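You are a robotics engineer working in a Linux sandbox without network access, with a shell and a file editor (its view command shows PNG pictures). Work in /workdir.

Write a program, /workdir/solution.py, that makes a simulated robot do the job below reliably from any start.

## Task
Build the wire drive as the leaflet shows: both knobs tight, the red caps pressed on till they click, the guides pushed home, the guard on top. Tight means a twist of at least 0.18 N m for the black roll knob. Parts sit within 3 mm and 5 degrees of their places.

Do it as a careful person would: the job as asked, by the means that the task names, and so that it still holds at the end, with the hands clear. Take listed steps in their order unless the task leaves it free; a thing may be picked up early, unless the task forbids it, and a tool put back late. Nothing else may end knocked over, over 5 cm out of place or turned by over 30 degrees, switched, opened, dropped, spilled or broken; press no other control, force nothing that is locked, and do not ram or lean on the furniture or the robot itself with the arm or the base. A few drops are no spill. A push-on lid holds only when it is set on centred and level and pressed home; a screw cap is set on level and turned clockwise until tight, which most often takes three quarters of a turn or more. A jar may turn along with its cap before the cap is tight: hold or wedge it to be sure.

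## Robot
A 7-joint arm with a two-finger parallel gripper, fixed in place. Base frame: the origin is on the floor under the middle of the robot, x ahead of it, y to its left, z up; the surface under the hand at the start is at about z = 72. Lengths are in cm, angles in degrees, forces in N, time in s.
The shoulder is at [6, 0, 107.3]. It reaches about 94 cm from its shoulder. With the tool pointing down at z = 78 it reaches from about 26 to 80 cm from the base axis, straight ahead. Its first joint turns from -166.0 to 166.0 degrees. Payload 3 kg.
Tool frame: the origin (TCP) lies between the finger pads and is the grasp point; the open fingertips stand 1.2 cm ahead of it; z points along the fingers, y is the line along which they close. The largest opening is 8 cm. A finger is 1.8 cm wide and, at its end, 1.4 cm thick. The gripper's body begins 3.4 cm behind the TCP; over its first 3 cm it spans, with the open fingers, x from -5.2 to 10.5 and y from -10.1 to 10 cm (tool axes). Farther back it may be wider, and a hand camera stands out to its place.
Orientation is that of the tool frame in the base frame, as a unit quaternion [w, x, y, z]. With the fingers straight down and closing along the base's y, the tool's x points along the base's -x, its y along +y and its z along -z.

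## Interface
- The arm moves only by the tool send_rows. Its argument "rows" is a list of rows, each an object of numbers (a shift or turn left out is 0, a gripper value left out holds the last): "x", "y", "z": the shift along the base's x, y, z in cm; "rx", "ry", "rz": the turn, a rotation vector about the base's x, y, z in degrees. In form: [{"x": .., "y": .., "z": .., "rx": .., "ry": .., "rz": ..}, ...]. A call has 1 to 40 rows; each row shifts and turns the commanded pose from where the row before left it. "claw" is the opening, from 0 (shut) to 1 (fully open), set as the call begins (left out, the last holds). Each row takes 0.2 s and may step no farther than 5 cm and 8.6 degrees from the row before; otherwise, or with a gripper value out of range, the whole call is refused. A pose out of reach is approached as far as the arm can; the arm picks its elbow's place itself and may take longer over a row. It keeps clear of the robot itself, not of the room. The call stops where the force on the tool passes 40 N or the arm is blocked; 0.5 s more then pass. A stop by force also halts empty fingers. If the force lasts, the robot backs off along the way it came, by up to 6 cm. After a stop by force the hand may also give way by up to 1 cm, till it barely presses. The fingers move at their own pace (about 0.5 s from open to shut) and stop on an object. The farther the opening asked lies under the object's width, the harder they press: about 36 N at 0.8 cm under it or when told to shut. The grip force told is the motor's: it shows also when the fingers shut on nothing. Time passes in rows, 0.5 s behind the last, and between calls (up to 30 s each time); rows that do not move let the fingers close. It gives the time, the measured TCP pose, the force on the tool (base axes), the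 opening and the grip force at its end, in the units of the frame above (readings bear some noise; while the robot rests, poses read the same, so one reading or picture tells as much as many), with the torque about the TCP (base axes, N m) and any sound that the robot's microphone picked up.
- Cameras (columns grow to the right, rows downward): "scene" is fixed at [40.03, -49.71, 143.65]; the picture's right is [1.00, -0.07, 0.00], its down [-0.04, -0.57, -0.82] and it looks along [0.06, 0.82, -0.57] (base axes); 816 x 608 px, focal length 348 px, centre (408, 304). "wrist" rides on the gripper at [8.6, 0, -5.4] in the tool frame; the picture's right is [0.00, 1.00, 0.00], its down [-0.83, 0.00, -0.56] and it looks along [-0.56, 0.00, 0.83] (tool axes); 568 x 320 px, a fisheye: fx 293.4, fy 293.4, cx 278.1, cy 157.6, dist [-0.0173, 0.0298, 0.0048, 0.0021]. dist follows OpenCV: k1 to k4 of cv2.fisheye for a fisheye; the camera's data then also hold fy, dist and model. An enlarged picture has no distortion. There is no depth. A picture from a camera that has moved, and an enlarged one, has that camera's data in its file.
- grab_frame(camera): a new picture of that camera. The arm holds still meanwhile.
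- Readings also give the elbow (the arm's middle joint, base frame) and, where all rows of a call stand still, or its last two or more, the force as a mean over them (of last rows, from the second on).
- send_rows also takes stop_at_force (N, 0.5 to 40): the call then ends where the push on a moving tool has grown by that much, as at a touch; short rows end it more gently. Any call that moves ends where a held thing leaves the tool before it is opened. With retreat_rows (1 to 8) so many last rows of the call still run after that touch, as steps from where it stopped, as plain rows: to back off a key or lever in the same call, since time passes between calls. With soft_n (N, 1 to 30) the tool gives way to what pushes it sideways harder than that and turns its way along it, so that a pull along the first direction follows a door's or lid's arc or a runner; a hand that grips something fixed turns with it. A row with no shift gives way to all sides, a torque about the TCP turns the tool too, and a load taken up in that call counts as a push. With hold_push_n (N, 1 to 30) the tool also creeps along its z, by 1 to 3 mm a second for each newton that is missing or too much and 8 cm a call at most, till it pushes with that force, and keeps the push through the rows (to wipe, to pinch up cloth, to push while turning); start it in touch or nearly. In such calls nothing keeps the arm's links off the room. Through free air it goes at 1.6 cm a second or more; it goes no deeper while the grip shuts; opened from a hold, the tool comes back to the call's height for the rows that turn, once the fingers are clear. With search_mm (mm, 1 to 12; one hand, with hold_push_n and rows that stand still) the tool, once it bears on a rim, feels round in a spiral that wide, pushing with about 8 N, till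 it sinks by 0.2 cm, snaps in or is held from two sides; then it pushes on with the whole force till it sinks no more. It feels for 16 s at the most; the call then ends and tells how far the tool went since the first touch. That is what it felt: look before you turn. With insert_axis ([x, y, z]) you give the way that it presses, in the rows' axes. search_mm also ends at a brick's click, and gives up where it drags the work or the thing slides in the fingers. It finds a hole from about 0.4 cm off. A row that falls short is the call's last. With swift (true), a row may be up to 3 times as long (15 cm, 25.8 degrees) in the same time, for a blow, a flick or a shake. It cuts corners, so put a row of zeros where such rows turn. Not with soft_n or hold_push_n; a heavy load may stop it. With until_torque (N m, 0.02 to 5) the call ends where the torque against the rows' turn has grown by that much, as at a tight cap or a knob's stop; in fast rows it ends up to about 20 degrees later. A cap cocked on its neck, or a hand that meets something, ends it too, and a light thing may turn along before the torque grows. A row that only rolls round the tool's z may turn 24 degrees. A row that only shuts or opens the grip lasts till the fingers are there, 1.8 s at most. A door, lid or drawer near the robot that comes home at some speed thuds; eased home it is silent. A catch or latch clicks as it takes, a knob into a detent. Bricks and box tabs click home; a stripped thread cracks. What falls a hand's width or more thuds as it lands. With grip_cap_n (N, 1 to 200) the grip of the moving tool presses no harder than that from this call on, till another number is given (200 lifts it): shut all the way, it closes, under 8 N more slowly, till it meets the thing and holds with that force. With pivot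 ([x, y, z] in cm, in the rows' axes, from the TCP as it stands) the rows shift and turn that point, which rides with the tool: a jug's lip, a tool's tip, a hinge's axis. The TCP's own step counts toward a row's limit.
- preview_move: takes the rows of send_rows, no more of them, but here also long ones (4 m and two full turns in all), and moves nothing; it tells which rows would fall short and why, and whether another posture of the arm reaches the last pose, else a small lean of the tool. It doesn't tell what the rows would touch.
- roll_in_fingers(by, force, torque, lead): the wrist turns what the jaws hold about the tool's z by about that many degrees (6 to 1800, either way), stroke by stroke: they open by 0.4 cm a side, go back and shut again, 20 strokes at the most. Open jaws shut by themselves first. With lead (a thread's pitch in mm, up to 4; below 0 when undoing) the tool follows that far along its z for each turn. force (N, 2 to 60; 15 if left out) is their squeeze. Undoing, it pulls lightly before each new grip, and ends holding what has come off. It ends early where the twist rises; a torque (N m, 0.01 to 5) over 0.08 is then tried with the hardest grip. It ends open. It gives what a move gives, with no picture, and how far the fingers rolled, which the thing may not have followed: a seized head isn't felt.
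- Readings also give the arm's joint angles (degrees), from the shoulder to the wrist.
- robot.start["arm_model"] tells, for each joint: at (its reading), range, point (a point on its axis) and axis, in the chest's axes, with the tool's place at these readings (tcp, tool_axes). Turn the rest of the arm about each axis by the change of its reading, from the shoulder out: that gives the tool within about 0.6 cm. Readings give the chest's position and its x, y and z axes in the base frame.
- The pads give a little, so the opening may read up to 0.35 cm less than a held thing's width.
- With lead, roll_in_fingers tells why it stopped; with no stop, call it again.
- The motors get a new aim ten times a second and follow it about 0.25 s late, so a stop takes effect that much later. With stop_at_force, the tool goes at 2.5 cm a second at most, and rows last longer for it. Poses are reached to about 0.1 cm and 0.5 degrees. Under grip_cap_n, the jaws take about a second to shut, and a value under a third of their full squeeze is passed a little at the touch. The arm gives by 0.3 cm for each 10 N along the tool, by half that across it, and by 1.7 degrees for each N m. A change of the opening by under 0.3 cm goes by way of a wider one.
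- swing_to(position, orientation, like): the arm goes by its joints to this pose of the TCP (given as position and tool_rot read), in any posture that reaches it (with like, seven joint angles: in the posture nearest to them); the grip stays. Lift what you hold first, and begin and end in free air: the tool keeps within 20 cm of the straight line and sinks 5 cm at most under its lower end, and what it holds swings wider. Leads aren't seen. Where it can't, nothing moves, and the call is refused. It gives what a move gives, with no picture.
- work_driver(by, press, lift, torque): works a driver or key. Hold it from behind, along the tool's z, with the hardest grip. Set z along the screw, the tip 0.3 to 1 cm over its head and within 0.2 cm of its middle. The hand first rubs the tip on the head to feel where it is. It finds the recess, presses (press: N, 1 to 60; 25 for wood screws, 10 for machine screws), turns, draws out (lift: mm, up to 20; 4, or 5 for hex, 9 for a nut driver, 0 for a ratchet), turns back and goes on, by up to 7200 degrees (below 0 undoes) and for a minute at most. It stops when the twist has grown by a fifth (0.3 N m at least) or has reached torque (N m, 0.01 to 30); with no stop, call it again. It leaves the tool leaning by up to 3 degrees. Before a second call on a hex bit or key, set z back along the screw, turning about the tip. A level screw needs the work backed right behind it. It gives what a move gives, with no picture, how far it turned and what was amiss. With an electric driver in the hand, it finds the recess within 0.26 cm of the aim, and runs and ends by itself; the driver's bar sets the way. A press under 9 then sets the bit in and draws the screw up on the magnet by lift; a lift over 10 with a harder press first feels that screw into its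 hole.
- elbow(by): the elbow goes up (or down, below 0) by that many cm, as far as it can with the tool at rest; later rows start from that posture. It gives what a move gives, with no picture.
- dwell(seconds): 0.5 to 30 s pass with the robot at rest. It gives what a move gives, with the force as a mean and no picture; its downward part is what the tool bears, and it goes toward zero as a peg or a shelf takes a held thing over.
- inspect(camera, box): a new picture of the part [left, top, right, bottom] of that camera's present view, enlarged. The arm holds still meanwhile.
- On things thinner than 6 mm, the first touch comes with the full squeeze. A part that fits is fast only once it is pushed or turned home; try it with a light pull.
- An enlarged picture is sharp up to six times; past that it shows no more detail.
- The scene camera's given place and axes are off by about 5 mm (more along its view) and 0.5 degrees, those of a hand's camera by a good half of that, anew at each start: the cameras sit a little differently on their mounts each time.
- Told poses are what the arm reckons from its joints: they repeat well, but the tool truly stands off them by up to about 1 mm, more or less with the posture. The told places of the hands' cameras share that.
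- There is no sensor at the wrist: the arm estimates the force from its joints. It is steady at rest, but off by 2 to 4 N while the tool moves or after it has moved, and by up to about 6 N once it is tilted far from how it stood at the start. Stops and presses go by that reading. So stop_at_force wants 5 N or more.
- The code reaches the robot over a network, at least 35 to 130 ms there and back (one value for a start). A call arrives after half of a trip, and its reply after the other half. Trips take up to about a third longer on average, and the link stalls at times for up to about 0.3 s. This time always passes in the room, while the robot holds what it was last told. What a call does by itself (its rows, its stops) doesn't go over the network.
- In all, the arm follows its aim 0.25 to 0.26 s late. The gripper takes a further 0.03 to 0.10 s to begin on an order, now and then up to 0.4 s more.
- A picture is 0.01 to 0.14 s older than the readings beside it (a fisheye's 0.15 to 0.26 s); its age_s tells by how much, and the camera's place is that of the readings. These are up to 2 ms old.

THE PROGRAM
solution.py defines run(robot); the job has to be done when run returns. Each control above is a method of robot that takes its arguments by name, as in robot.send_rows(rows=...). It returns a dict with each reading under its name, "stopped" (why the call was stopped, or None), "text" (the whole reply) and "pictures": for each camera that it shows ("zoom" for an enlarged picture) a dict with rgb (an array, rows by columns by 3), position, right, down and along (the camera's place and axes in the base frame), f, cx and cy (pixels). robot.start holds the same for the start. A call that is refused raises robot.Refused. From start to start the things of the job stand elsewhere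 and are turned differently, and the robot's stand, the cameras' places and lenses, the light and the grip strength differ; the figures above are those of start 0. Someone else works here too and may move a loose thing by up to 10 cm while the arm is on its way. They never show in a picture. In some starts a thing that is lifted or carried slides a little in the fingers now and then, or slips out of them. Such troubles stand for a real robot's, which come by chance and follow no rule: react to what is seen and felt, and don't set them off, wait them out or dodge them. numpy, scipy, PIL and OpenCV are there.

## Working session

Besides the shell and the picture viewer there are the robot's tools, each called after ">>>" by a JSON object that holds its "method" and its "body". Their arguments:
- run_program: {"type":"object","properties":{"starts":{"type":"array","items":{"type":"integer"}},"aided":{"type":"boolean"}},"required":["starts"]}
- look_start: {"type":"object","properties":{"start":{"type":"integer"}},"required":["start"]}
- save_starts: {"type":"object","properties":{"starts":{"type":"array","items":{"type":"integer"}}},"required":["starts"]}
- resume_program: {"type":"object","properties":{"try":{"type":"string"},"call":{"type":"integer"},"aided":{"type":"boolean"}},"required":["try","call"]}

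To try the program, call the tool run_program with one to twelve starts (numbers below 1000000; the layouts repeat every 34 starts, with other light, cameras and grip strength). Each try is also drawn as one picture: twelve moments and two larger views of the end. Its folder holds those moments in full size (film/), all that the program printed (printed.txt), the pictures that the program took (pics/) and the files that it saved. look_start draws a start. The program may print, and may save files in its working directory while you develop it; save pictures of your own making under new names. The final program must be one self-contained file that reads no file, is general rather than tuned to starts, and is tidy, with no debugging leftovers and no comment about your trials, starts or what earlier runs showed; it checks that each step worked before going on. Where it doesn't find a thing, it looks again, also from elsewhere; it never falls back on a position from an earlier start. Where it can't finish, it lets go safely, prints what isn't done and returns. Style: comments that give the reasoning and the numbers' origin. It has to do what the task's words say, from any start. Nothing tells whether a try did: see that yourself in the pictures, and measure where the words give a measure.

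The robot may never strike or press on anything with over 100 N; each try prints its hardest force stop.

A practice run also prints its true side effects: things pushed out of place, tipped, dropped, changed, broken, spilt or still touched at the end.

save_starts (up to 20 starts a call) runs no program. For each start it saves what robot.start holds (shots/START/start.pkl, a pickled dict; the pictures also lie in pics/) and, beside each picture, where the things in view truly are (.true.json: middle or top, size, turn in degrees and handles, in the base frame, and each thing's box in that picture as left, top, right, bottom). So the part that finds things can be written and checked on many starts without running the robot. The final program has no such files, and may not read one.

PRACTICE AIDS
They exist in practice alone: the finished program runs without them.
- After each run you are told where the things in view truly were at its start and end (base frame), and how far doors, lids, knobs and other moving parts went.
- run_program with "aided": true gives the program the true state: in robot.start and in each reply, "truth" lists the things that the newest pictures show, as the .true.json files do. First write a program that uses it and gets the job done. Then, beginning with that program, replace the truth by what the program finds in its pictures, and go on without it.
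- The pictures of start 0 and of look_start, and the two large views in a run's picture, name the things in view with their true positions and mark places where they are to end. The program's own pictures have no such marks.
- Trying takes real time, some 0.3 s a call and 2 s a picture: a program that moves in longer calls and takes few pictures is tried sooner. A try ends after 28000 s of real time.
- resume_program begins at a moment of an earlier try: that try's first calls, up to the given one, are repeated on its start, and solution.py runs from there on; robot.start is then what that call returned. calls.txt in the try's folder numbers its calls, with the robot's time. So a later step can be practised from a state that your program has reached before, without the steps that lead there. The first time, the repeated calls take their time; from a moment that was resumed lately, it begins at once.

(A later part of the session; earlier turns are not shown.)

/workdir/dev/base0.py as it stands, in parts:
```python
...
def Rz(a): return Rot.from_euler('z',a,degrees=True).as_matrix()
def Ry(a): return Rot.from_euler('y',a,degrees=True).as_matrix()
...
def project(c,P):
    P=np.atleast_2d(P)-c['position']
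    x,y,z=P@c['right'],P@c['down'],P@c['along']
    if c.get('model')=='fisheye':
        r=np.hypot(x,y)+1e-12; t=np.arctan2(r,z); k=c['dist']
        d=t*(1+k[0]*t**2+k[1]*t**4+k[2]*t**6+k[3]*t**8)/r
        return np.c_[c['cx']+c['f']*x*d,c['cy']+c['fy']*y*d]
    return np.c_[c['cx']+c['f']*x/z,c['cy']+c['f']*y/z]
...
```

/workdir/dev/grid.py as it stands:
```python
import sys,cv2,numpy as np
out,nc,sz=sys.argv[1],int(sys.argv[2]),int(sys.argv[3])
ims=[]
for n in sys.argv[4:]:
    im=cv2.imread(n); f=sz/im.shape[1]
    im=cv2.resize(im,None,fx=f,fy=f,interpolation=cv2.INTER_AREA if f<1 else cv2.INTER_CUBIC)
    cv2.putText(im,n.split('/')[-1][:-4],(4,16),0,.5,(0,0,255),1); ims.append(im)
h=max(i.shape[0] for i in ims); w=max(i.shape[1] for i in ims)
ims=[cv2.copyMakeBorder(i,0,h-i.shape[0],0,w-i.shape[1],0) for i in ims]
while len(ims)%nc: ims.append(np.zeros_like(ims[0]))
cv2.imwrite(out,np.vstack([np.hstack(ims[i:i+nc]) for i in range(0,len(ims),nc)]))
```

View /workdir/v/a.png

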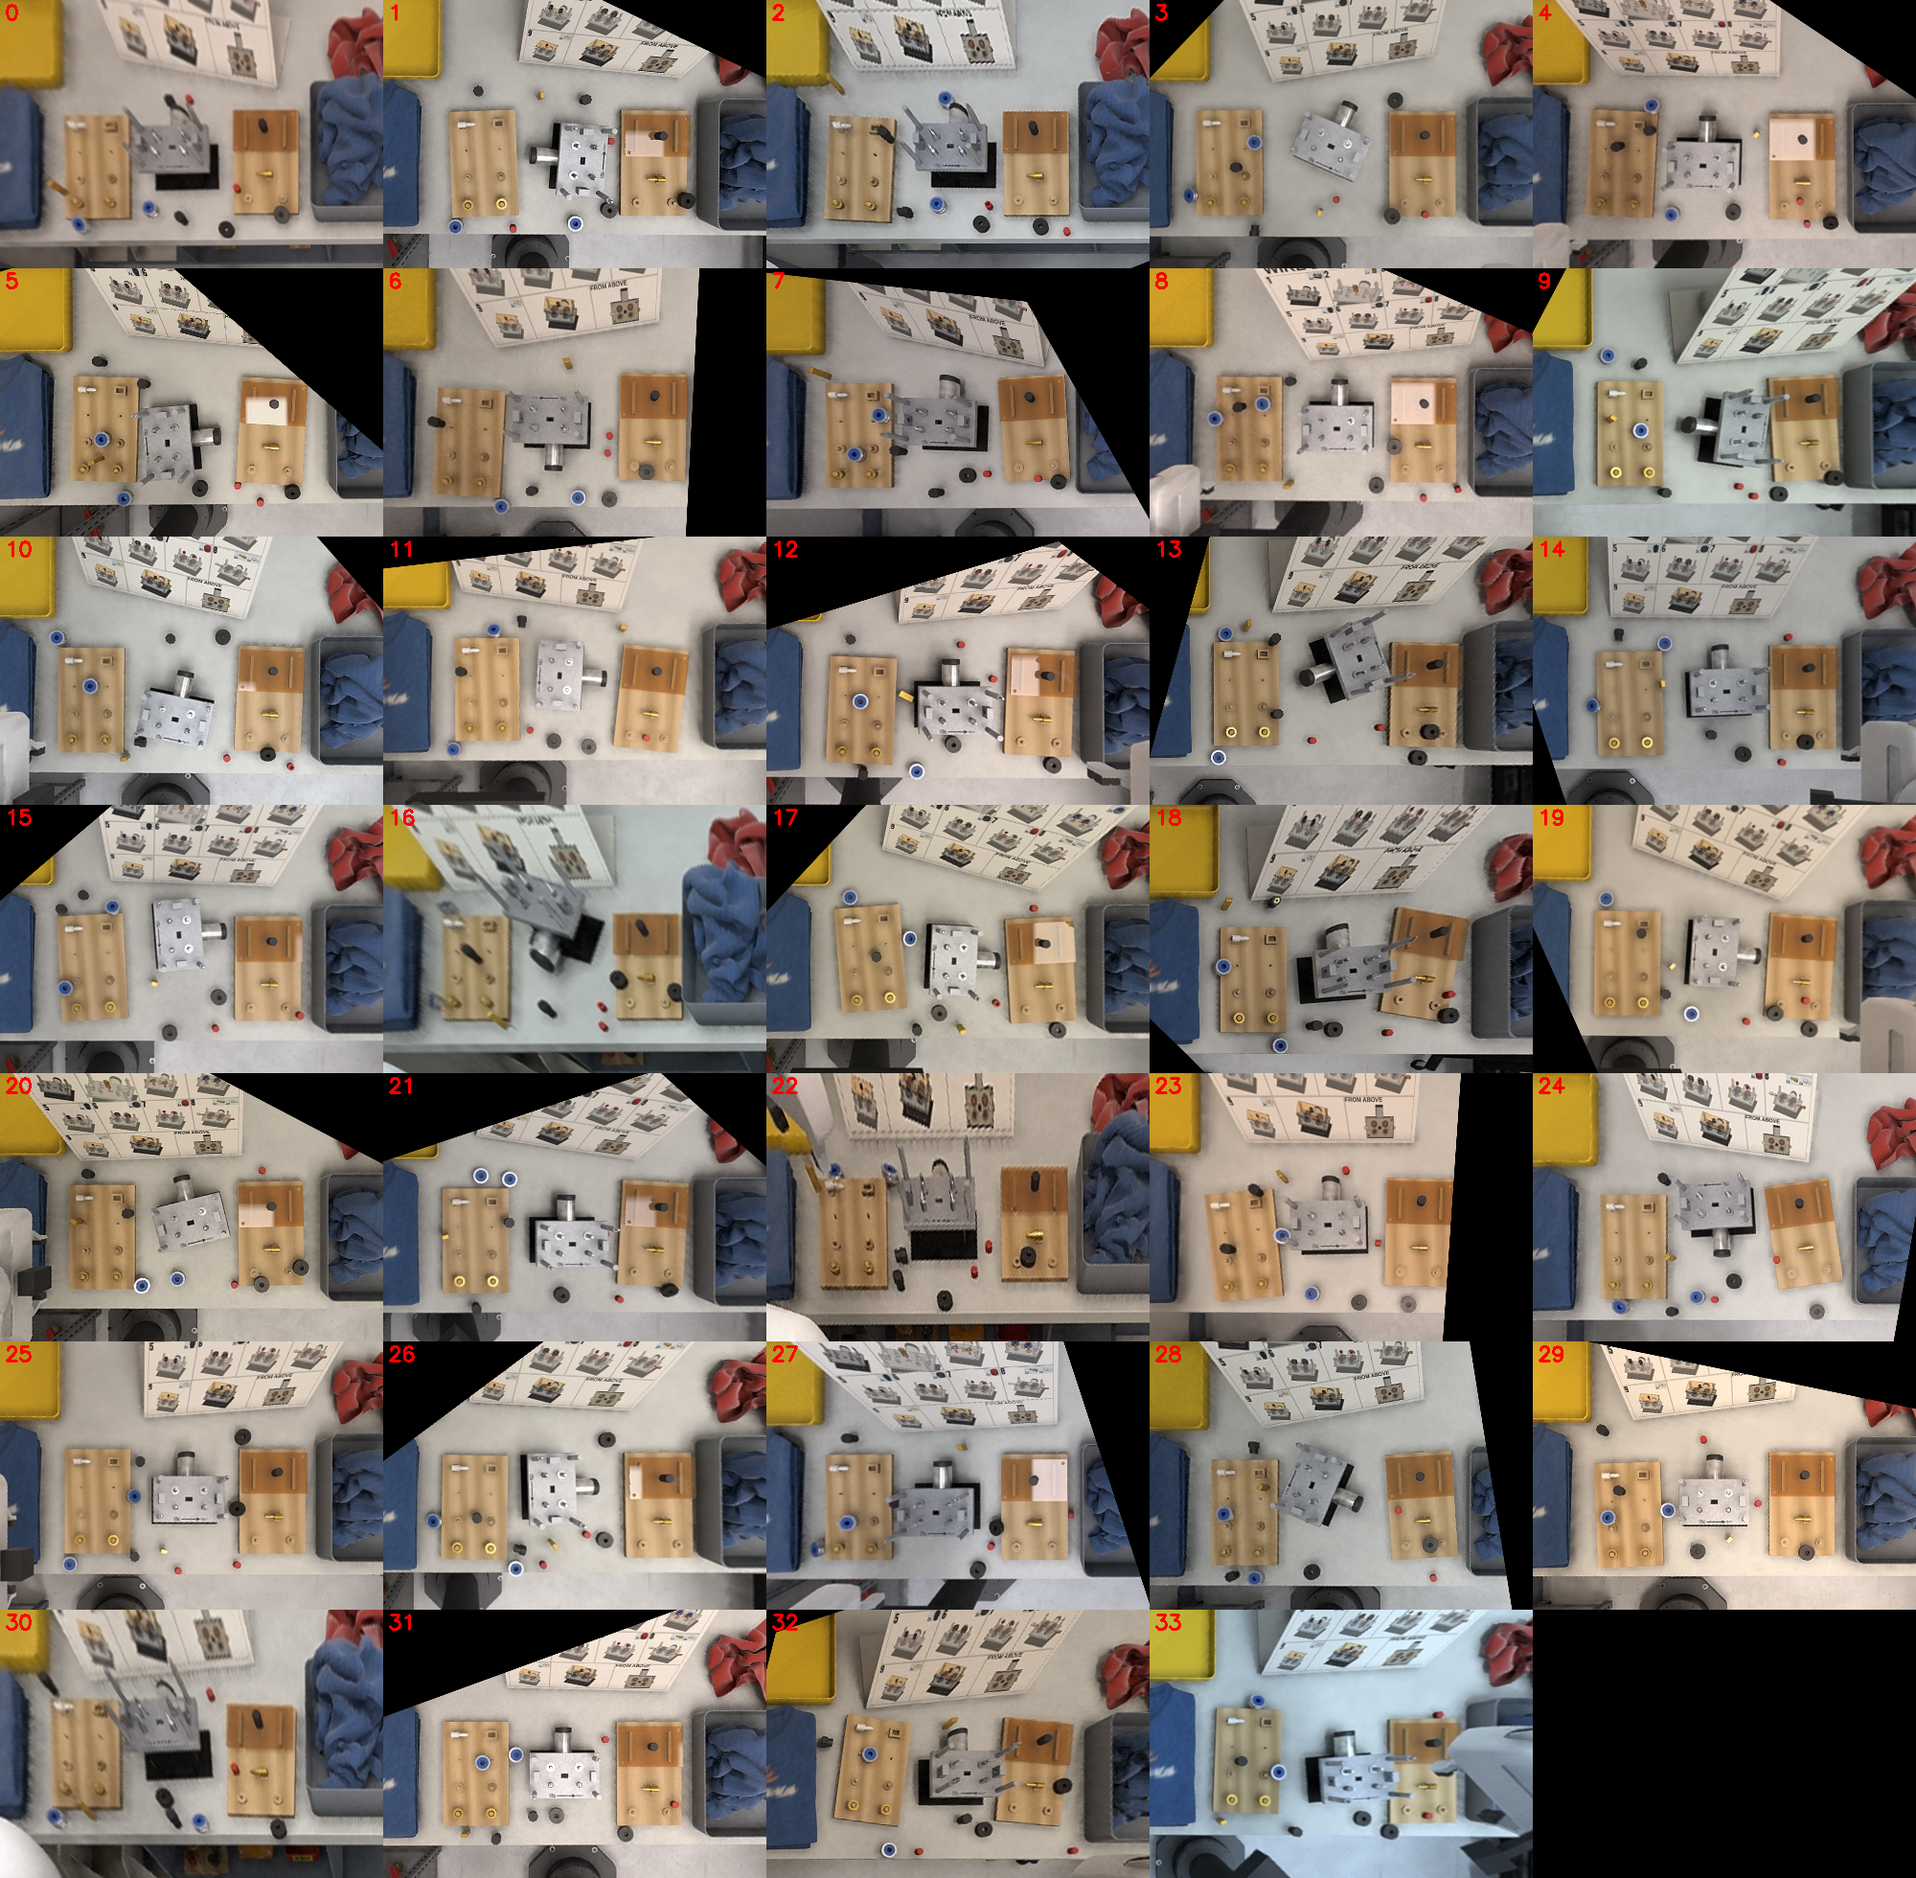

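```bash
cd /workdir; cat > dev/m1.py <<'E'
import sys; sys.path.insert(0,'dev')
from base0 import *
R='runs/006_start2/'
V={n:pickle.load(open(R+n+'.pkl','rb')) for n in ['t0','t1','h0','h2','h4','h6','sc']}
o=np.array([53.6,22.1,0])+Rz(-46)@[0,-3.4,0]
def orth(c,z,s=.025,W=10,H=7):
    X,Y=np.meshgrid(np.arange(-W,W,s),np.arange(H,-H,-s)); P=o+np.c_[X.ravel(),Y.ravel(),0*X.ravel()+z]@Rz(-46).T
    u=project(c,P).astype(np.float32).reshape(*X.shape,2)
    im=cv2.remap(c['rgb'],u[...,0],u[...,1],cv2.INTER_CUBIC)
    for x in range(-W,W+1):
        for y in range(-H,H+1): cv2.circle(im,(int((x+W)/s),int((H-y)/s)),2 if x%5 or y%5 else 4,(255,0,0),-1)
    return im
ims=[orth(V[n],78.4) for n in ['t0','t1','h2','h6']]
cv2.imwrite('v/a.png',np.vstack([np.hstack(ims[:2]),np.hstack(ims[2:])])[...,::-1])
E
python3 dev/m1.py; R=runs/006_start2;  python3 dev/grid.py v/b.png 3 568 $R/h0.png $R/h2.png $R/h5.png $R/h0_1.png $R/h2_2.png $R/h4_3.png
```

```text
(no output)
```

View /workdir/v/a.png

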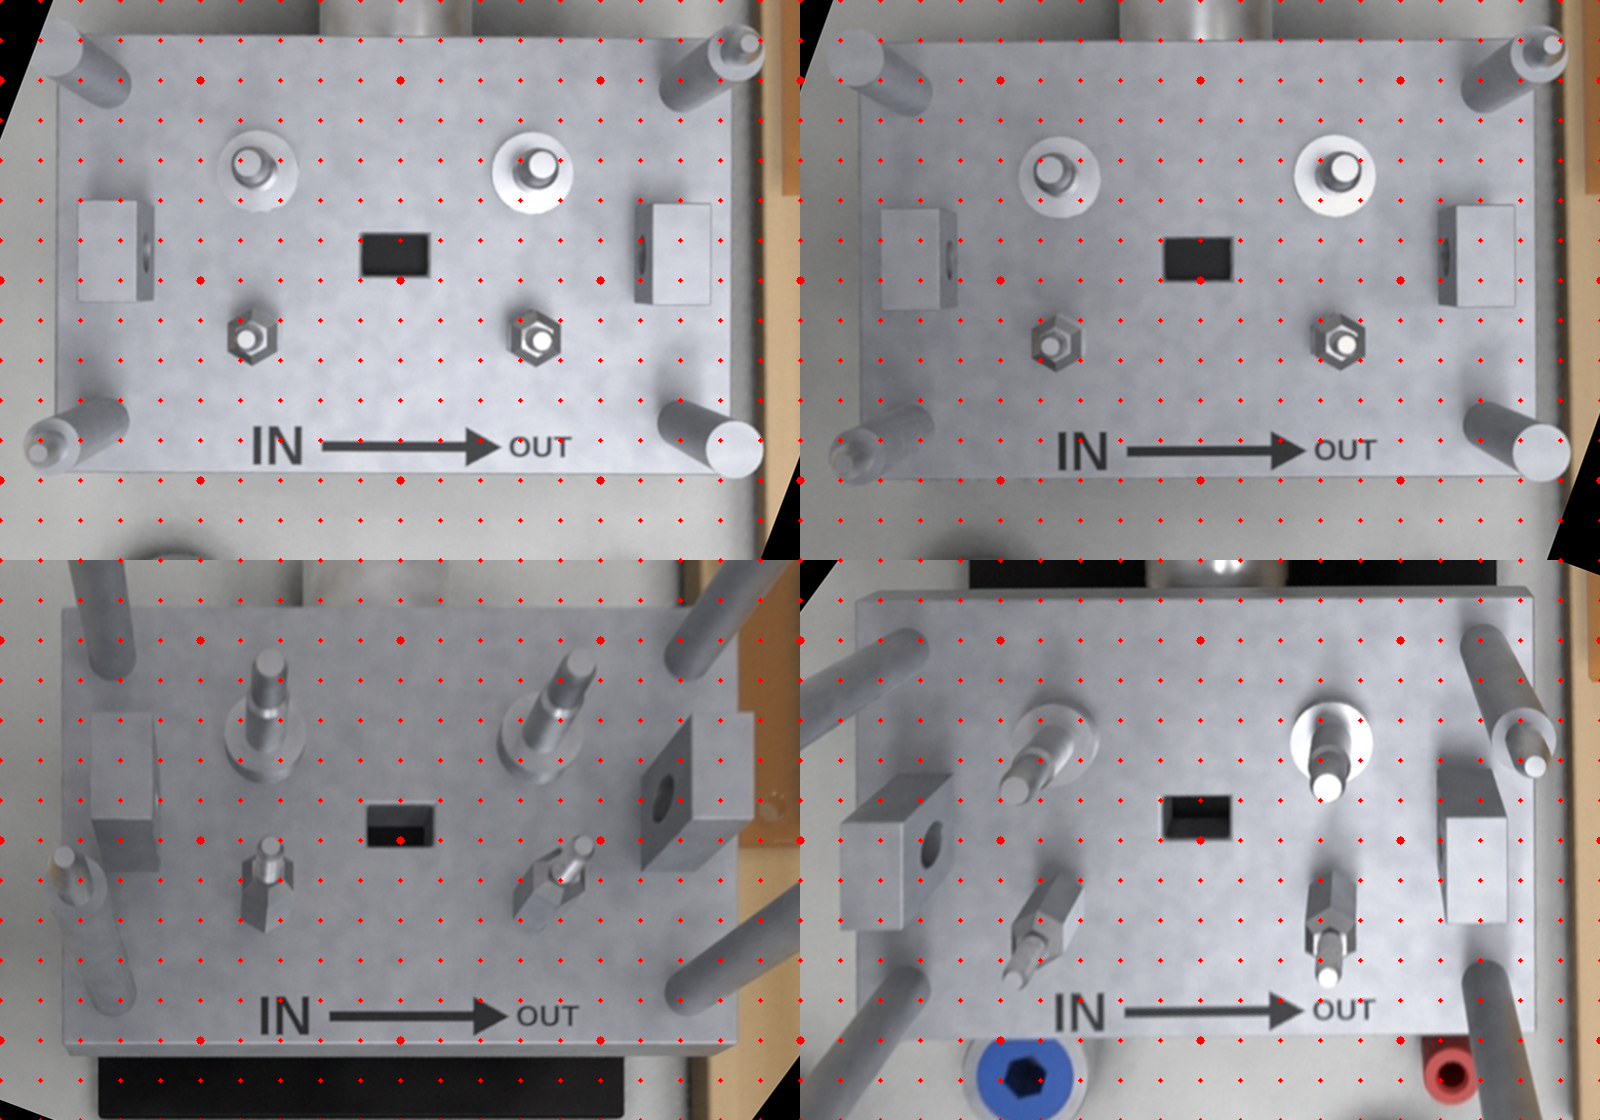

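View /workdir/v/b.png

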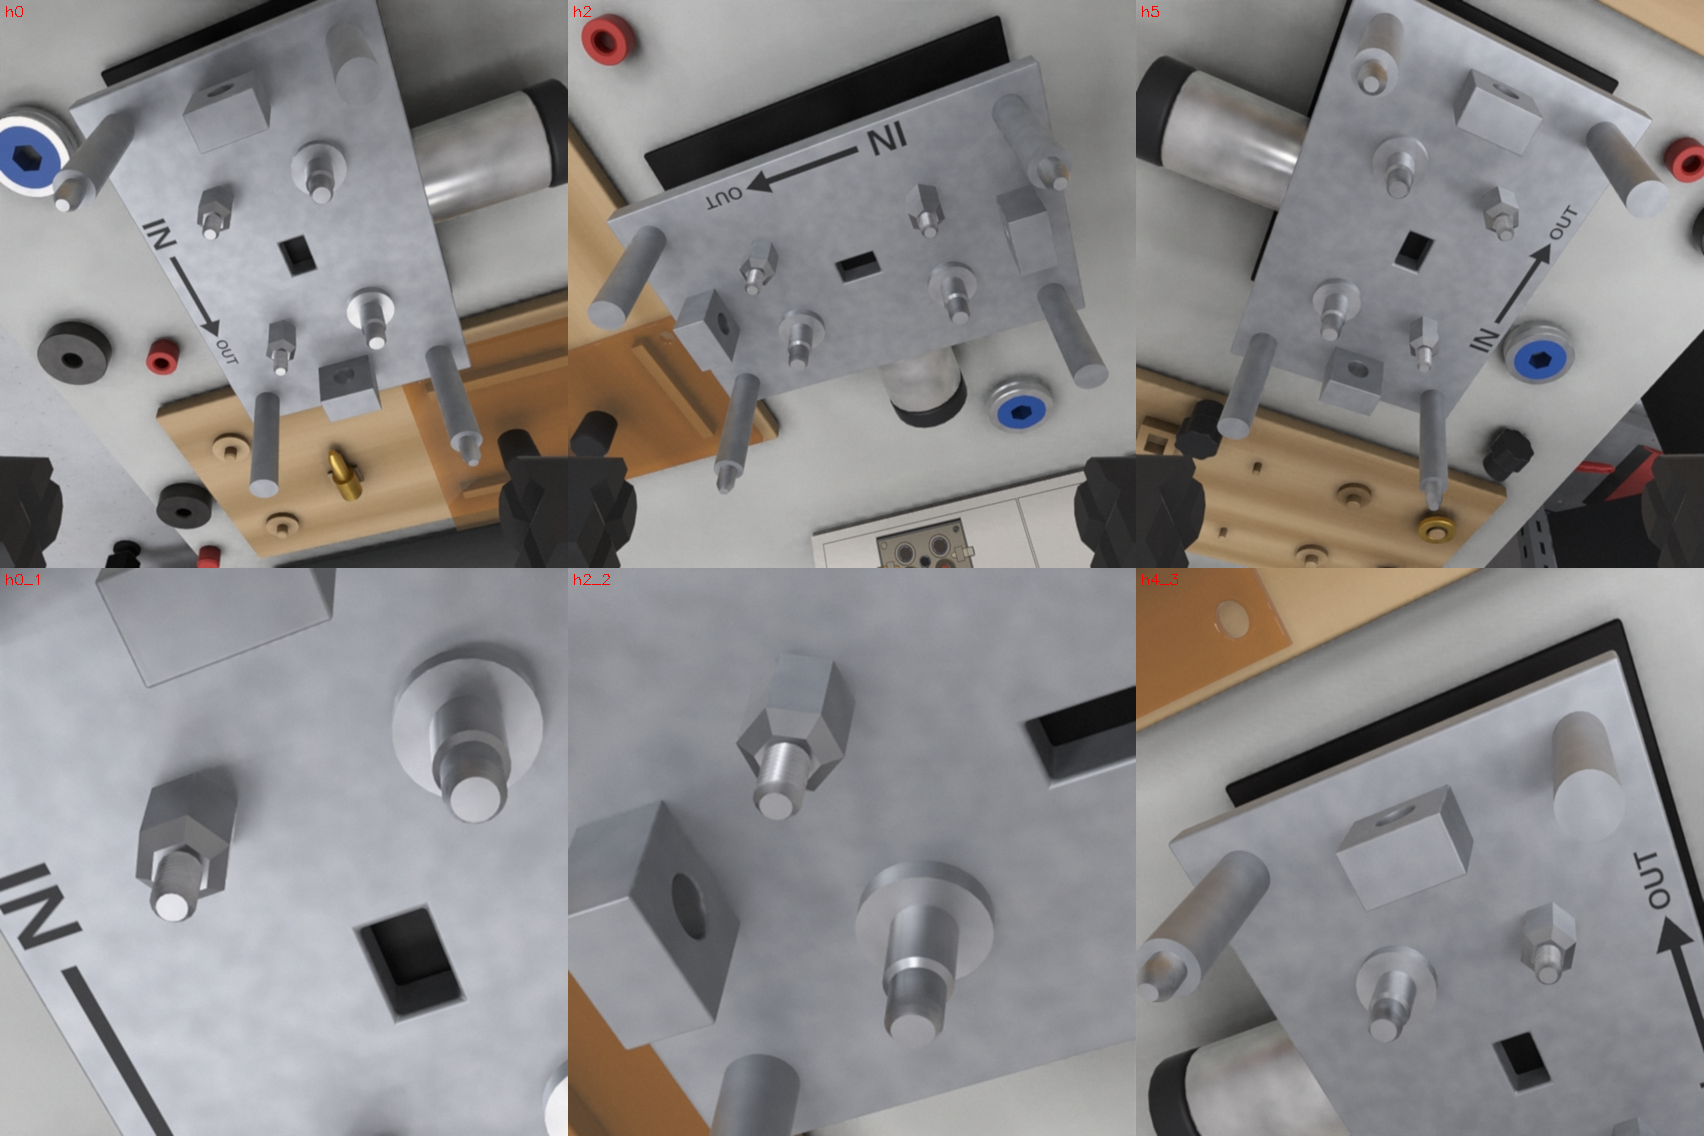

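```bash
cd /workdir; cat > dev/idh.py <<'E'
import sys,glob; sys.path.insert(0,'dev')
from base0 import *
from scipy.optimize import least_squares
from scipy.ndimage import map_coordinates
def seg(a,b,n):
    a,b=np.array(a,float),np.array(b,float); t=(np.arange(n)+.5)/n*.9+.05
    return np.c_[a+t[:,None]*(b-a),np.tile(b-a,(n,1))]
def poly(pts,z,n):
    return np.vstack([seg([*pts[i],z],[*pts[(i+1)%len(pts)],z],n) for i in range(len(pts))])
def rect(x0,x1,y0,y1,z,n): return poly([(x0,y0),(x1,y0),(x1,y1),(x0,y1)],z,n)
def ring(x,y,z,r,n):
    t=np.arange(n)*2*np.pi/n
    return np.c_[x+r*np.cos(t),y+r*np.sin(t),z+0*t,-np.sin(t),np.cos(t),0*t]
def limbs(x,y,r,z0,z1,eye,n):
    d=eye[:2]-[x,y]; a=np.arctan2(d[1],d[0]); b=np.arccos(min(1,r/np.hypot(*d)))
    return np.vstack([seg([x+r*np.cos(t),y+r*np.sin(t),z0],[x+r*np.cos(t),y+r*np.sin(t),z1],n) for t in(a-b,a+b)])
def hidden(P,eye,cyls,boxes):
    D=eye-P; L=np.linalg.norm(D,axis=1); D=D/L[:,None]; D=np.where(abs(D)<1e-9,1e-9,D); h=np.zeros(len(P),bool); e=.015
    for x,y,r,z0,z1 in cyls:
        o=P[:,:2]-[x,y]; a=(D[:,:2]**2).sum(1); b=(o*D[:,:2]).sum(1); q=b*b-a*((o**2).sum(1)-(r-e)**2); s=np.sqrt(np.maximum(q,0))
        t0,t1=(z0+e-P[:,2])/D[:,2],(z1-e-P[:,2])/D[:,2]
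        h|=(q>0)&(np.maximum.reduce([(-b-s)/a,np.minimum(t0,t1),0*a])<np.minimum((-b+s)/a,np.maximum(t0,t1)))
    for lo,hi in boxes:
        t0,t1=(np.array(lo)+e-P)/D,(np.array(hi)-e-P)/D
        h|=np.maximum(np.minimum(t0,t1).max(1),0)<np.maximum(t0,t1).min(1)
    return h
def find(c,uv,nr,rad):
    if 'g' not in c: c['g']=cv2.GaussianBlur(np.sqrt(c['rgb'].astype(np.float32)+4),(0,0),1.0)
    s=np.arange(-rad-1,rad+1.01,.5); tg=np.c_[-nr[:,1],nr[:,0]]
    pr=0
    for k in(-2,0,2):
        g=(uv[:,None]+k*tg[:,None]+s[None,:,None]*nr[:,None]).astype(np.float32)
        pr=pr+cv2.remap(c['g'],g[...,0],g[...,1],cv2.INTER_CUBIC,borderMode=cv2.BORDER_REPLICATE)/3
    m=np.linalg.norm(pr[:,2:]-pr[:,:-2],axis=2); s=s[1:-1]
    pk=(m[:,1:-1]>=m[:,2:])&(m[:,1:-1]>m[:,:-2])
    sc=np.where(pk,m[:,1:-1]*np.exp(-(s[1:-1]/rad)**2),0); j=sc.argmax(1)+1; i=np.arange(len(m))
    a,b,d=m[i,j-1],m[i,j],m[i,j+1]
    return s[j]+.25*(a-d)/np.minimum(a-2*b+d,-1e-6), np.where(sc.max(1)>0,b,0)
def camfix(c,he):
    if 'R' not in c: return c
    d=dict(c); R=c['R']; M=R@Rot.from_rotvec(he[3:],degrees=True).as_matrix()@R.T
    d['position']=c['position']+R@he[:3]
    for k in('right','down','along'): d[k]=M@c[k]
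    return d
def ident(V,model,par,free,pose,rads,out,viewsig=(.03,.03),hesig=(.3,.3),he0=np.zeros(6),posesig=None):
    names=list(free); nv=len(V)
    x=np.r_[pose,he0,np.zeros(6*nv),[par[k] for k in names]]; x0=x.copy(); npose=len(pose)
    def setup(x,i):
        p=dict(par); p.update(zip(names,x[npose+6+6*nv:]))
        c=camfix(V[i],x[npose:npose+6]+x[npose+6+6*i:npose+12+6*i])
        R=Rz(x[3])@(Rot.from_rotvec([x[4],x[5],0],degrees=True).as_matrix() if npose>4 else np.eye(3)); t=x[:3]
        eye=R.T@(c['position']-t); E,cy,bx=model(p,eye,V[i])
        return c,R,t,eye,E,cy,bx
    for rad in rads:
        obs=[]
        for i in range(nv):
            c,R,t,eye,E,cy,bx=setup(x,i)
            P=E[:,:3]@R.T+t; uv=project(c,P); d=project(c,P+.001*E[:,3:]@R.T)-uv; d/=np.linalg.norm(d,axis=1)[:,None]+1e-12; nr=np.c_[d[:,1],-d[:,0]]
            h,w=c['rgb'].shape[:2]
            ok=~hidden(E[:,:3],eye,cy,bx)&(uv>3).all(1)&(uv<[w-4,h-4]).all(1)
            off,st=find(V[i],uv,nr,rad); ok&=st>.1
            obs.append((ok,(uv+off[:,None]*nr)[ok],nr[ok],np.minimum(st[ok]/.4,1)))
        def resv(x,i):
            ok,q,nr,w=obs[i]; c,R,t,eye,E,_,_=setup(x,i)
            return ((project(c,E[ok,:3]@R.T+t)-q)*nr).sum(1)*w
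        for it in range(2):
            A=np.zeros((len(x),len(x))); b=np.zeros(len(x)); rr=[]
            for i in range(nv):
                r=resv(x,i); idx=list(range(npose+6))+list(range(npose+6+6*i,npose+12+6*i))+list(range(npose+6+6*nv,len(x)))
                J=np.zeros((len(r),len(x)))
                for k in idx:
                    if npose+6<=k<npose+6+6*nv: J[:,k]=J[:,npose+(k-npose-6)%6]; continue
                    y=x.copy(); y[k]+=1e-4; J[:,k]=(resv(y,i)-r)/1e-4
                W=1/(1+(r/(rad/4))**2)**2; A+=J.T@(J*W[:,None]); b+=J.T@(W*r); rr.append(r)
            sig=np.r_[posesig if posesig is not None else [9]*npose,[hesig[0]]*3,[hesig[1]]*3,([viewsig[0]]*3+[viewsig[1]]*3)*nv,[.3]*len(names)]
            A+=np.diag(9/sig**2); b+=9*(x-x0)/sig**2
            x=x-np.linalg.solve(A,b)
        print(rad,np.median(abs(np.concatenate(rr))).round(2),x[:npose+6].round(3))
    print({k:round(float(v),3) for k,v in zip(names,x[npose+6+6*nv:])})
    for i in range(nv):
        c,R,t,eye,E,cy,bx=setup(x,i); im=cv2.resize(c['rgb'],None,fx=2,fy=2,interpolation=cv2.INTER_CUBIC)
        uv=project(c,E[:,:3]@R.T+t)[~hidden(E[:,:3],eye,cy,bx)]
        for u in uv:
            if abs(u).max()<3000: cv2.circle(im,tuple(((u*2+.5)*16).astype(int).tolist()),20,(255,0,0),-1,cv2.LINE_AA,4)
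        cv2.imwrite(f'v/{out}{i}.png',im[...,::-1])
    return x,x[npose+6:npose+6+6*nv].reshape(-1,6)
HP=dict(pw=8.5,ph=5.5,pt=.8,sy=.0,sw=.88,sh=.58,hx=3.4,hy=-2.,haf=.6,hz=1.25,st=2.6,sr=.21,sR=.3,ay=2.,ax=3.4,fr=1.,fz=.4,ar=.5,az=1.6,a2=.4,at=2.7,atr=.3,
 b0=6.1,b1=7.5,bw=1.2,by=0,bz=2.,qx=7.2,qy=4.1,qr=.6,qz=4.8,pz=5.9,pr=.2,pR=.35,wz=1.0,wr=.42,wy=0,
 x0=-1.9,x1=1.7,x2=2.5,ya=-4.8,aw=.115,ah=.45,i0=-3.66,i1=-3.46,n0=-3.24,n1=-2.43,t0=-5.25,t1=-4.3,ha=30,hb=30,
 kw=8.5,kh=5.5,kz=-5.8,ky=0)
def hmodel(p,eye,c):
    g=type('o',(),p); E=[rect(-g.pw,g.pw,-g.ph,g.ph,0,20),rect(-g.sw,g.sw,g.sy-g.sh,g.sy+g.sh,0,8),rect(-g.pw,g.pw,-g.ph,g.ph,-g.pt,10),rect(-g.kw,g.kw,g.ky-g.kh,g.ky+g.kh,g.kz,14)]
    cy=[]; bx=[((-g.pw,-g.ph,-g.pt),(g.pw,g.ph,0))]
    for a,b,n in [((g.x0,g.ya-g.aw),(g.x1,g.ya-g.aw),15),((g.x0,g.ya+g.aw),(g.x1,g.ya+g.aw),15),((g.x0,g.ya-.05),(g.x0,g.ya+.05),2),((g.x1,g.ya+g.ah),(g.x2,g.ya),6),((g.x1,g.ya-g.ah),(g.x2,g.ya),6),((g.x1,g.ya+g.ah-.1),(g.x1,g.ya+g.aw+.05),2),((g.x1,g.ya-g.ah+.1),(g.x1,g.ya-g.aw-.05),2)]+[((x,g.t0),(x,g.t1),6) for x in(g.i0,g.i1,g.n0,g.n1)]+[((g.i0+.06,y),(g.i1-.06,y),2) for y in (g.t0,g.t1)]:
        E.append(seg([*a,0],[*b,0],n))
    for s in(-1,1):
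        an=np.radians((g.ha if s<0 else g.hb)+60*np.arange(6)); hp=np.c_[s*g.hx+g.haf/.866*np.cos(an),g.hy+g.haf/.866*np.sin(an)]
        E+=[poly(hp,g.hz,3),ring(s*g.hx,g.hy,g.st,g.sr,12),limbs(s*g.hx,g.hy,g.sR,1.8,2.4,eye,3)]+[seg([*q,.1],[*q,1.1],3) for q in hp]
        cy+=[(s*g.hx,g.hy,g.haf,0,g.hz),(s*g.hx,g.hy,g.sR,0,g.st-.1)]
        x=s*g.ax; E+=[ring(x,g.ay,g.fz,g.fr,24),ring(x,g.ay,g.at,g.atr,12),ring(x,g.ay,g.az,g.ar,12),limbs(x,g.ay,g.ar,.5,1.4,eye,3),limbs(x,g.ay,g.a2,1.8,2.4,eye,3)]
        cy+=[(x,g.ay,g.fr,0,g.fz),(x,g.ay,g.ar,0,g.az),(x,g.ay,g.a2,0,g.at-.15)]
        x0,x1=sorted((s*g.b0,s*g.b1)); E+=[rect(x0,x1,g.by-g.bw,g.by+g.bw,g.bz,6)]+[seg([x,y,0],[x,y,g.bz],5) for x in(x0,x1) for y in(g.by-g.bw,g.by+g.bw)]
        bx.append(((x0,g.by-g.bw,0),(x1,g.by+g.bw,g.bz)))
        t=np.arange(16)*np.pi/8
        for x in(x0,x1): E.append(np.c_[x+0*t,g.wy+g.wr*np.cos(t),g.wz+g.wr*np.sin(t),0*t,-np.sin(t),np.cos(t)])
        for u in(-1,1):
            x,y=s*g.qx,u*g.qy; E+=[ring(x,y,g.qz,g.qr,20),limbs(x,y,g.qr,0,g.qz,eye,8)]; cy.append((x,y,g.qr,0,g.qz))
            if s==u: E+=[ring(x,y,g.pz,g.pr,10),limbs(x,y,g.pR,g.qz+.1,g.qz+.6,eye,3)]; cy.append((x,y,g.pR,0,g.pz-.4))
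    return np.vstack(E),cy,bx
if __name__=='__main__':
    R='runs/006_start2/'
    ns=['t0','t1']+[f'h{i}' for i in range(7)]
    V=[pickle.load(open(R+n+'.pkl','rb')) for n in ns]
    o=np.array([53.6,22.1,78.2])+Rz(-46)@[0,-2.85,0]
    x,v=ident(V,hmodel,HP,[k for k in HP if k not in('pw',)],[*o,-46.3],[14,10,8,6,4,3,3],'i')
    print(v.round(3))
E
python3 dev/idh.py; python3 dev/grid.py v/a.png 2 950 v/i2.png v/i4.png
```

```text
14 1.28 [ 5.1556e+01  2.0145e+01  7.8121e+01 -4.6469e+01 -4.6000e-02  1.3200e-01
  1.8000e-01 -2.0000e-02 -3.9000e-02  4.4500e-01]
10 0.49 [ 5.1557e+01  2.0152e+01  7.8129e+01 -4.6401e+01 -6.1000e-02  1.6600e-01
  1.7800e-01  4.4000e-02 -3.0000e-03  4.7500e-01]
8 0.41 [ 5.1555e+01  2.0151e+01  7.8141e+01 -4.6451e+01 -6.4000e-02  1.8100e-01
  1.7500e-01  4.7000e-02  0.0000e+00  5.3400e-01]
6 0.38 [ 5.1554e+01  2.0150e+01  7.8152e+01 -4.6472e+01 -6.6000e-02  1.9000e-01
  1.7600e-01  5.8000e-02 -1.0000e-03  5.5300e-01]
4 0.36 [ 5.1553e+01  2.0150e+01  7.8162e+01 -4.6467e+01 -6.1000e-02  1.9600e-01
  1.6800e-01  8.2000e-02 -5.0000e-03  5.4100e-01]
3 0.35 [ 5.1553e+01  2.0151e+01  7.8167e+01 -4.6441e+01 -6.2000e-02  1.9800e-01
  1.7100e-01  1.0800e-01 -9.0000e-03  5.0800e-01]
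3 0.36 [ 5.1553e+01  2.0151e+01  7.8165e+01 -4.6432e+01 -6.2000e-02  1.9900e-01
  1.7400e-01  1.1900e-01 -1.3000e-02  4.9500e-01]
{'ph': 5.486, 'pt': 1.104, 'sy': -0.007, 'sw': 0.839, 'sh': 0.536, 'hx': 3.408, 'hy': -2.03, 'haf': 0.598, 'hz': 1.336, 'st': 2.592, 'sr': 0.181, 'sR': 0.302, 'ay': 2.037, 'ax': 3.404, 'fr': 1.003, 'fz': 0.388, 'ar': 0.492, 'az': 1.78, 'a2': 0.404, 'at': 2.476, 'atr': 0.292, 'b0': 6.029, 'b1': 7.405, 'bw': 1.189, 'by': 0.002, 'bz': 2.153, 'qx': 7.217, 'qy': 4.208, 'qr': 0.598, 'qz': 4.998, 'pz': 5.996, 'pr': 0.175, 'pR': 0.344, 'wz': 1.011, 'wr': 0.457, 'wy': -0.004, 'x0': -1.792, 'x1': 1.818, 'x2': 2.678, 'ya': -4.807, 'aw': 0.117, 'ah': 0.482, 'i0': -3.506, 'i1': -3.503, 'n0': -3.336, 'n1': -2.326, 't0': -5.263, 't1': -4.318, 'ha': 30.001, 'hb': 30.004, 'kw': 8.504, 'kh': 5.649, 'kz': -5.77, 'ky': 0.149}
[[-0.002 -0.086 -0.01   0.042 -0.005  0.021]
 [ 0.008  0.018  0.001 -0.014  0.004  0.004]
 [-0.026 -0.022 -0.033  0.006 -0.017  0.003]
 [ 0.038 -0.006  0.008  0.     0.013  0.014]
 [-0.04   0.031  0.001 -0.01  -0.014 -0.008]
 [-0.001  0.048 -0.008 -0.014 -0.003 -0.017]
 [-0.018  0.027  0.002 -0.008 -0.004 -0.009]
 [-0.028 -0.014  0.003  0.003 -0.008 -0.004]
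 [ 0.068  0.006  0.037 -0.005  0.033  0.001]]
```

View /workdir/v/a.png

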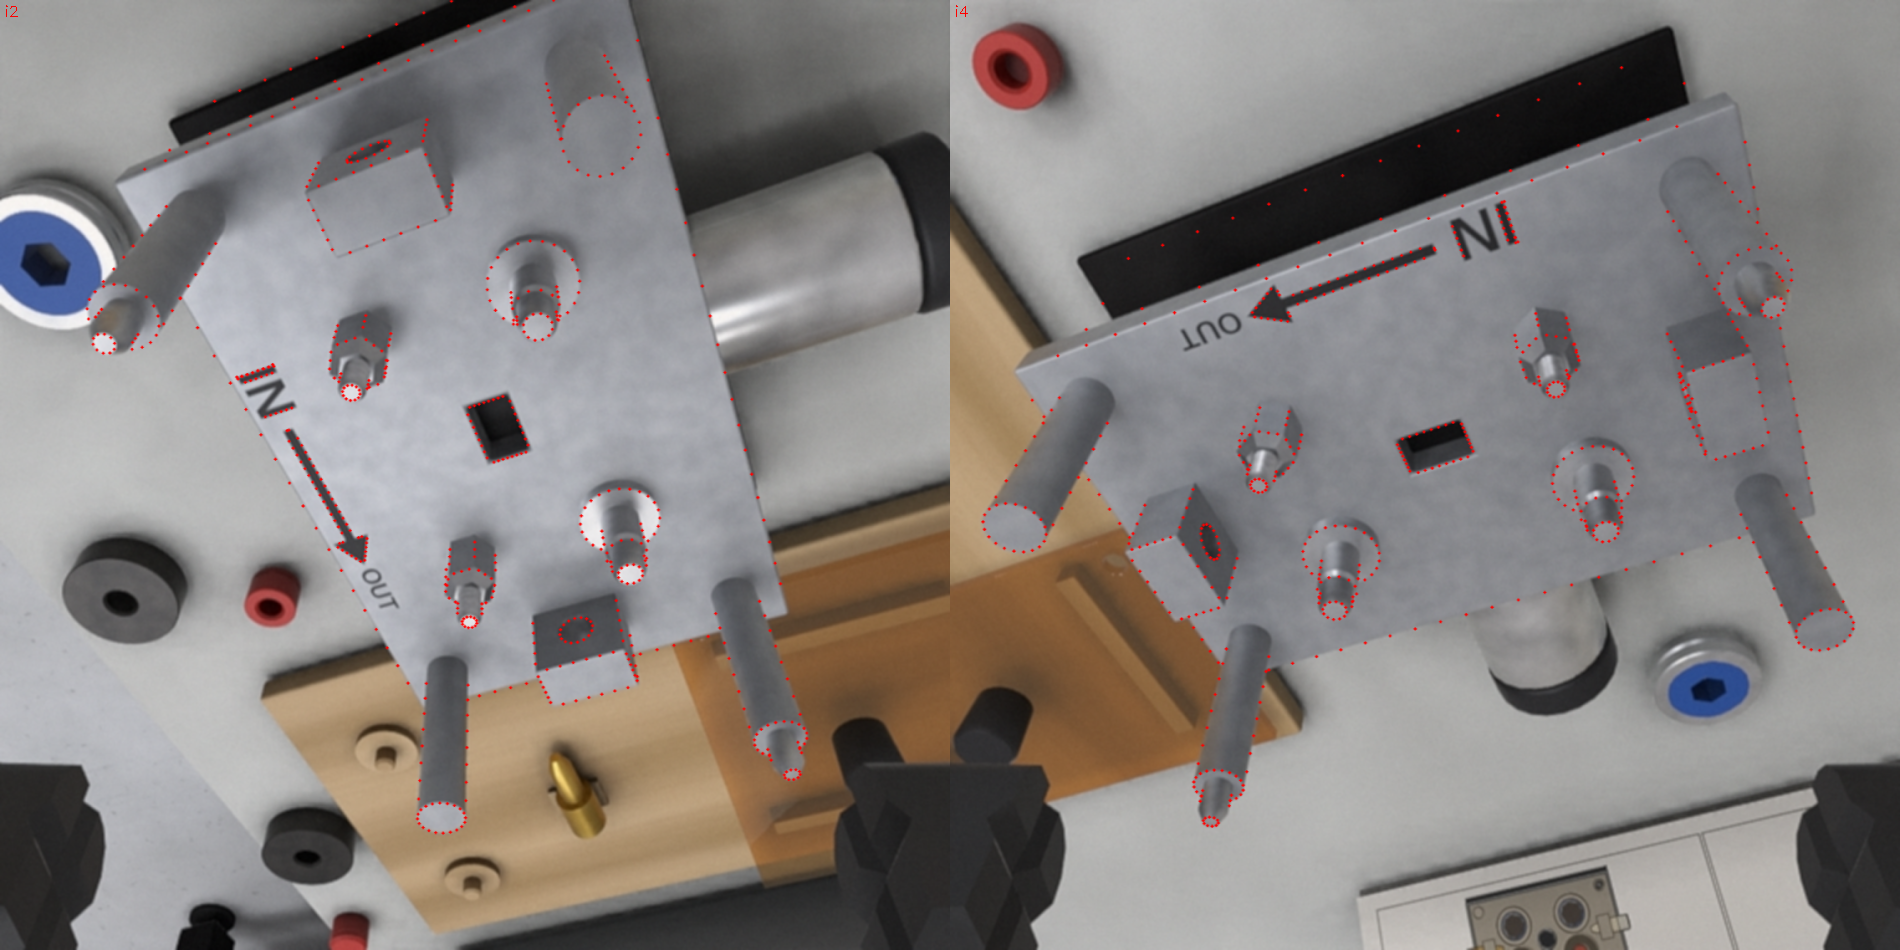

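```bash
cd /workdir; cat > dev/m2.py <<'E'
import sys; sys.path.insert(0,'dev')
from base0 import *
from scipy.optimize import least_squares
import itertools
np.set_printoptions(suppress=True,precision=2)
R='runs/005_start2/'
V=[pickle.load(open(R+f'hand{i}.pkl','rb')) for i in range(4)]
an=np.arange(24)*np.pi/12; N=np.c_[np.cos(an),np.sin(an)]
def corners(c,h,M=np.eye(3)): return np.array([np.array(c)+M@(np.array(s)*h) for s in itertools.product((-1,1),repeat=3)])
def pj(v,P,off): return project(v,v['tcp']+off+P@v['R'].T)
box={0:[(417,303),(483,275),(518,293),(428,384),(461,400),(524,367)],3:[(285,298),(327,280),(381,298),(291,379),(344,398),(385,379)]}
cam={1:[(187,345),(262,398),(225,447),(147,405)],2:[(580,327),(618,378),(557,428),(519,387)]}
def f(x):
    r=[]
    for i,p in box.items(): r.append((pj(V[i],corners([x[0],0,x[1]],x[2:5]),x[10:13])@N.T).max(0)-(np.array(p)@N.T).max(0))
    for i,p in cam.items(): r.append((pj(V[i],corners([x[5],0,x[6]],x[7:10],Ry(-34)),x[10:13])@N.T).max(0)-(np.array(p)@N.T).max(0))
    return np.concatenate(r+[x[10:13]*10])
s=least_squares(f,[-4,-7,1,1.5,2,9,-6,1.5,1.5,1,0,0,0],loss='soft_l1'); print(s.x,np.median(abs(s.fun)))
x=s.x
ims=[]
for v in V:
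    im=v['rgb'].copy()
    def draw(C,col):
        u=pj(v,C,x[10:13]).astype(int)
        for i in range(8):
            for b in(1,2,4):
                if not i&b: cv2.line(im,tuple(u[i].tolist()),tuple(u[i|b].tolist()),col,1)
    draw(corners([x[0],0,x[1]],x[2:5]),(255,0,0)); draw(corners([x[5],0,x[6]],x[7:10],Ry(-34)),(255,0,0))
    draw(corners([0,0,-4.4],[1.9,10,1]),(0,255,0)); draw(corners([0,0,-8],[3.1,10.3,2.6]),(0,0,255))
    for sg in(-1,1): draw(corners([0,sg*4.7,0.15],[.9,.7,1.05]),(255,0,255))
    ims.append(im)
cv2.imwrite('v/a.png',cv2.resize(np.vstack([np.hstack(ims[:2]),np.hstack(ims[2:])]),None,fx=.8,fy=.8,interpolation=cv2.INTER_AREA)[...,::-1])
# pads: triangulate in the tool frame using different openings
from idh import camfix
R='runs/006_start2/'; he=np.array([-.062,.199,.174,.119,-.013,.495])
def tri(obs):
    A=0;b=0
    for n,sg,op,u in obs:
        c=camfix(pickle.load(open(R+n+'.pkl','rb')),he)
        d=c['along']+c['right']*(u[0]-c['cx'])/c['f']+c['down']*(u[1]-c['cy'])/c['f']; d=c['R'].T@d/np.linalg.norm(d); o=c['R'].T@(c['position']-c['tcp'])
        o=o*[1,sg,1]-[0,op/2,0]; d=d*[1,sg,1]; M=np.eye(3)-np.outer(d,d); A=A+M; b=b+M@o
    return np.linalg.solve(A,b)
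print('rear outer near',tri([('pad100_0',-1,8.01,(203,262)),('pad100_2',1,8.01,(389,268)),('pad50_0',-1,4,(210,291)),('pad50_2',1,4,(382,295)),('pad0_1',-1,0,(196,338)),('pad0_1',1,0,(391,338))]))
print('rear inner near',tri([('pad100_0',-1,8.01,(329,260)),('pad100_2',1,8.01,(257,265)),('pad50_0',-1,4,(353,293)),('pad50_2',1,4,(234,293))]))
print('rear inner far',tri([('pad100_0',-1,8.01,(388,381)),('pad100_2',1,8.01,(200,387)),('pad50_0',-1,4,(387,425)),('pad50_2',1,4,(202,430))]))
print('rear groove bottom',tri([('pad100_0',-1,8.01,(341,326)),('pad100_2',1,8.01,(246,330)),('pad50_0',-1,4,(350,363)),('pad50_2',1,4,(238,365)),('pad0_1',1,0,(293,393))]))
print('rear groove far edge',tri([('pad100_0',-1,8.01,(367,338)),('pad100_2',1,8.01,(220,343)),('pad50_0',-1,4,(374,375)),('pad50_2',1,4,(214,377))]))
print('side groove bottom',tri([('pad100_0',-1,8.01,(355,162)),('pad100_2',1,8.01,(232,165)),('pad50_0',-1,4,(358,175)),('pad50_2',1,4,(230,177)),('pad0_1',1,0,(293,247))]))
print('tip outer',tri([('pad100_0',-1,8.01,(295,95)),('pad100_2',1,8.01,(293,97)),('pad50_0',-1,4,(273,100)),('pad50_2',1,4,(314,103)),('pad0_1',-1,0,(209,192)),('pad0_1',1,0,(376,192))]))
print('tip inner',tri([('pad100_0',-1,8.01,(418,97)),('pad100_2',1,8.01,(173,97)),('pad50_0',-1,4,(403,103)),('pad50_2',1,4,(186,103))]))
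print('finger tip outer',tri([('pad100_0',-1,8.01,(233,93)),('pad100_2',1,8.01,(353,98)),('pad50_0',-1,4,(208,102)),('pad50_2',1,4,(385,105)),('pad0_1',-1,0,(160,192)),('pad0_1',1,0,(425,193))]))
print('finger knee',tri([('pad100_0',-1,8.01,(113,264)),('pad100_2',1,8.01,(476,270)),('pad50_0',-1,4,(112,293)),('pad50_2',1,4,(479,298)),('pad0_1',-1,0,(121,341)),('pad0_1',1,0,(464,341))]))
E
python3 dev/m2.py
```

```text
[-4.09 -5.04  1.14  1.62  1.75  9.41 -5.36  1.19  0.99  1.38  0.07 -0.01
 -0.  ] 1.0526741399244202
rear outer near [ 1.05  0.84 -0.65]
rear inner near [ 0.72  0.06 -0.44]
rear inner far [-1.05  0.07 -0.43]
rear groove bottom [-0.09  0.18 -0.48]
rear groove far edge [-0.4   0.08 -0.4 ]
side groove bottom [0.77 0.19 0.41]
tip outer [1.01 0.83 0.88]
tip inner [0.47 0.06 1.29]
finger tip outer [1.08 1.29 0.81]
finger knee [ 1.08  1.44 -0.68]
```

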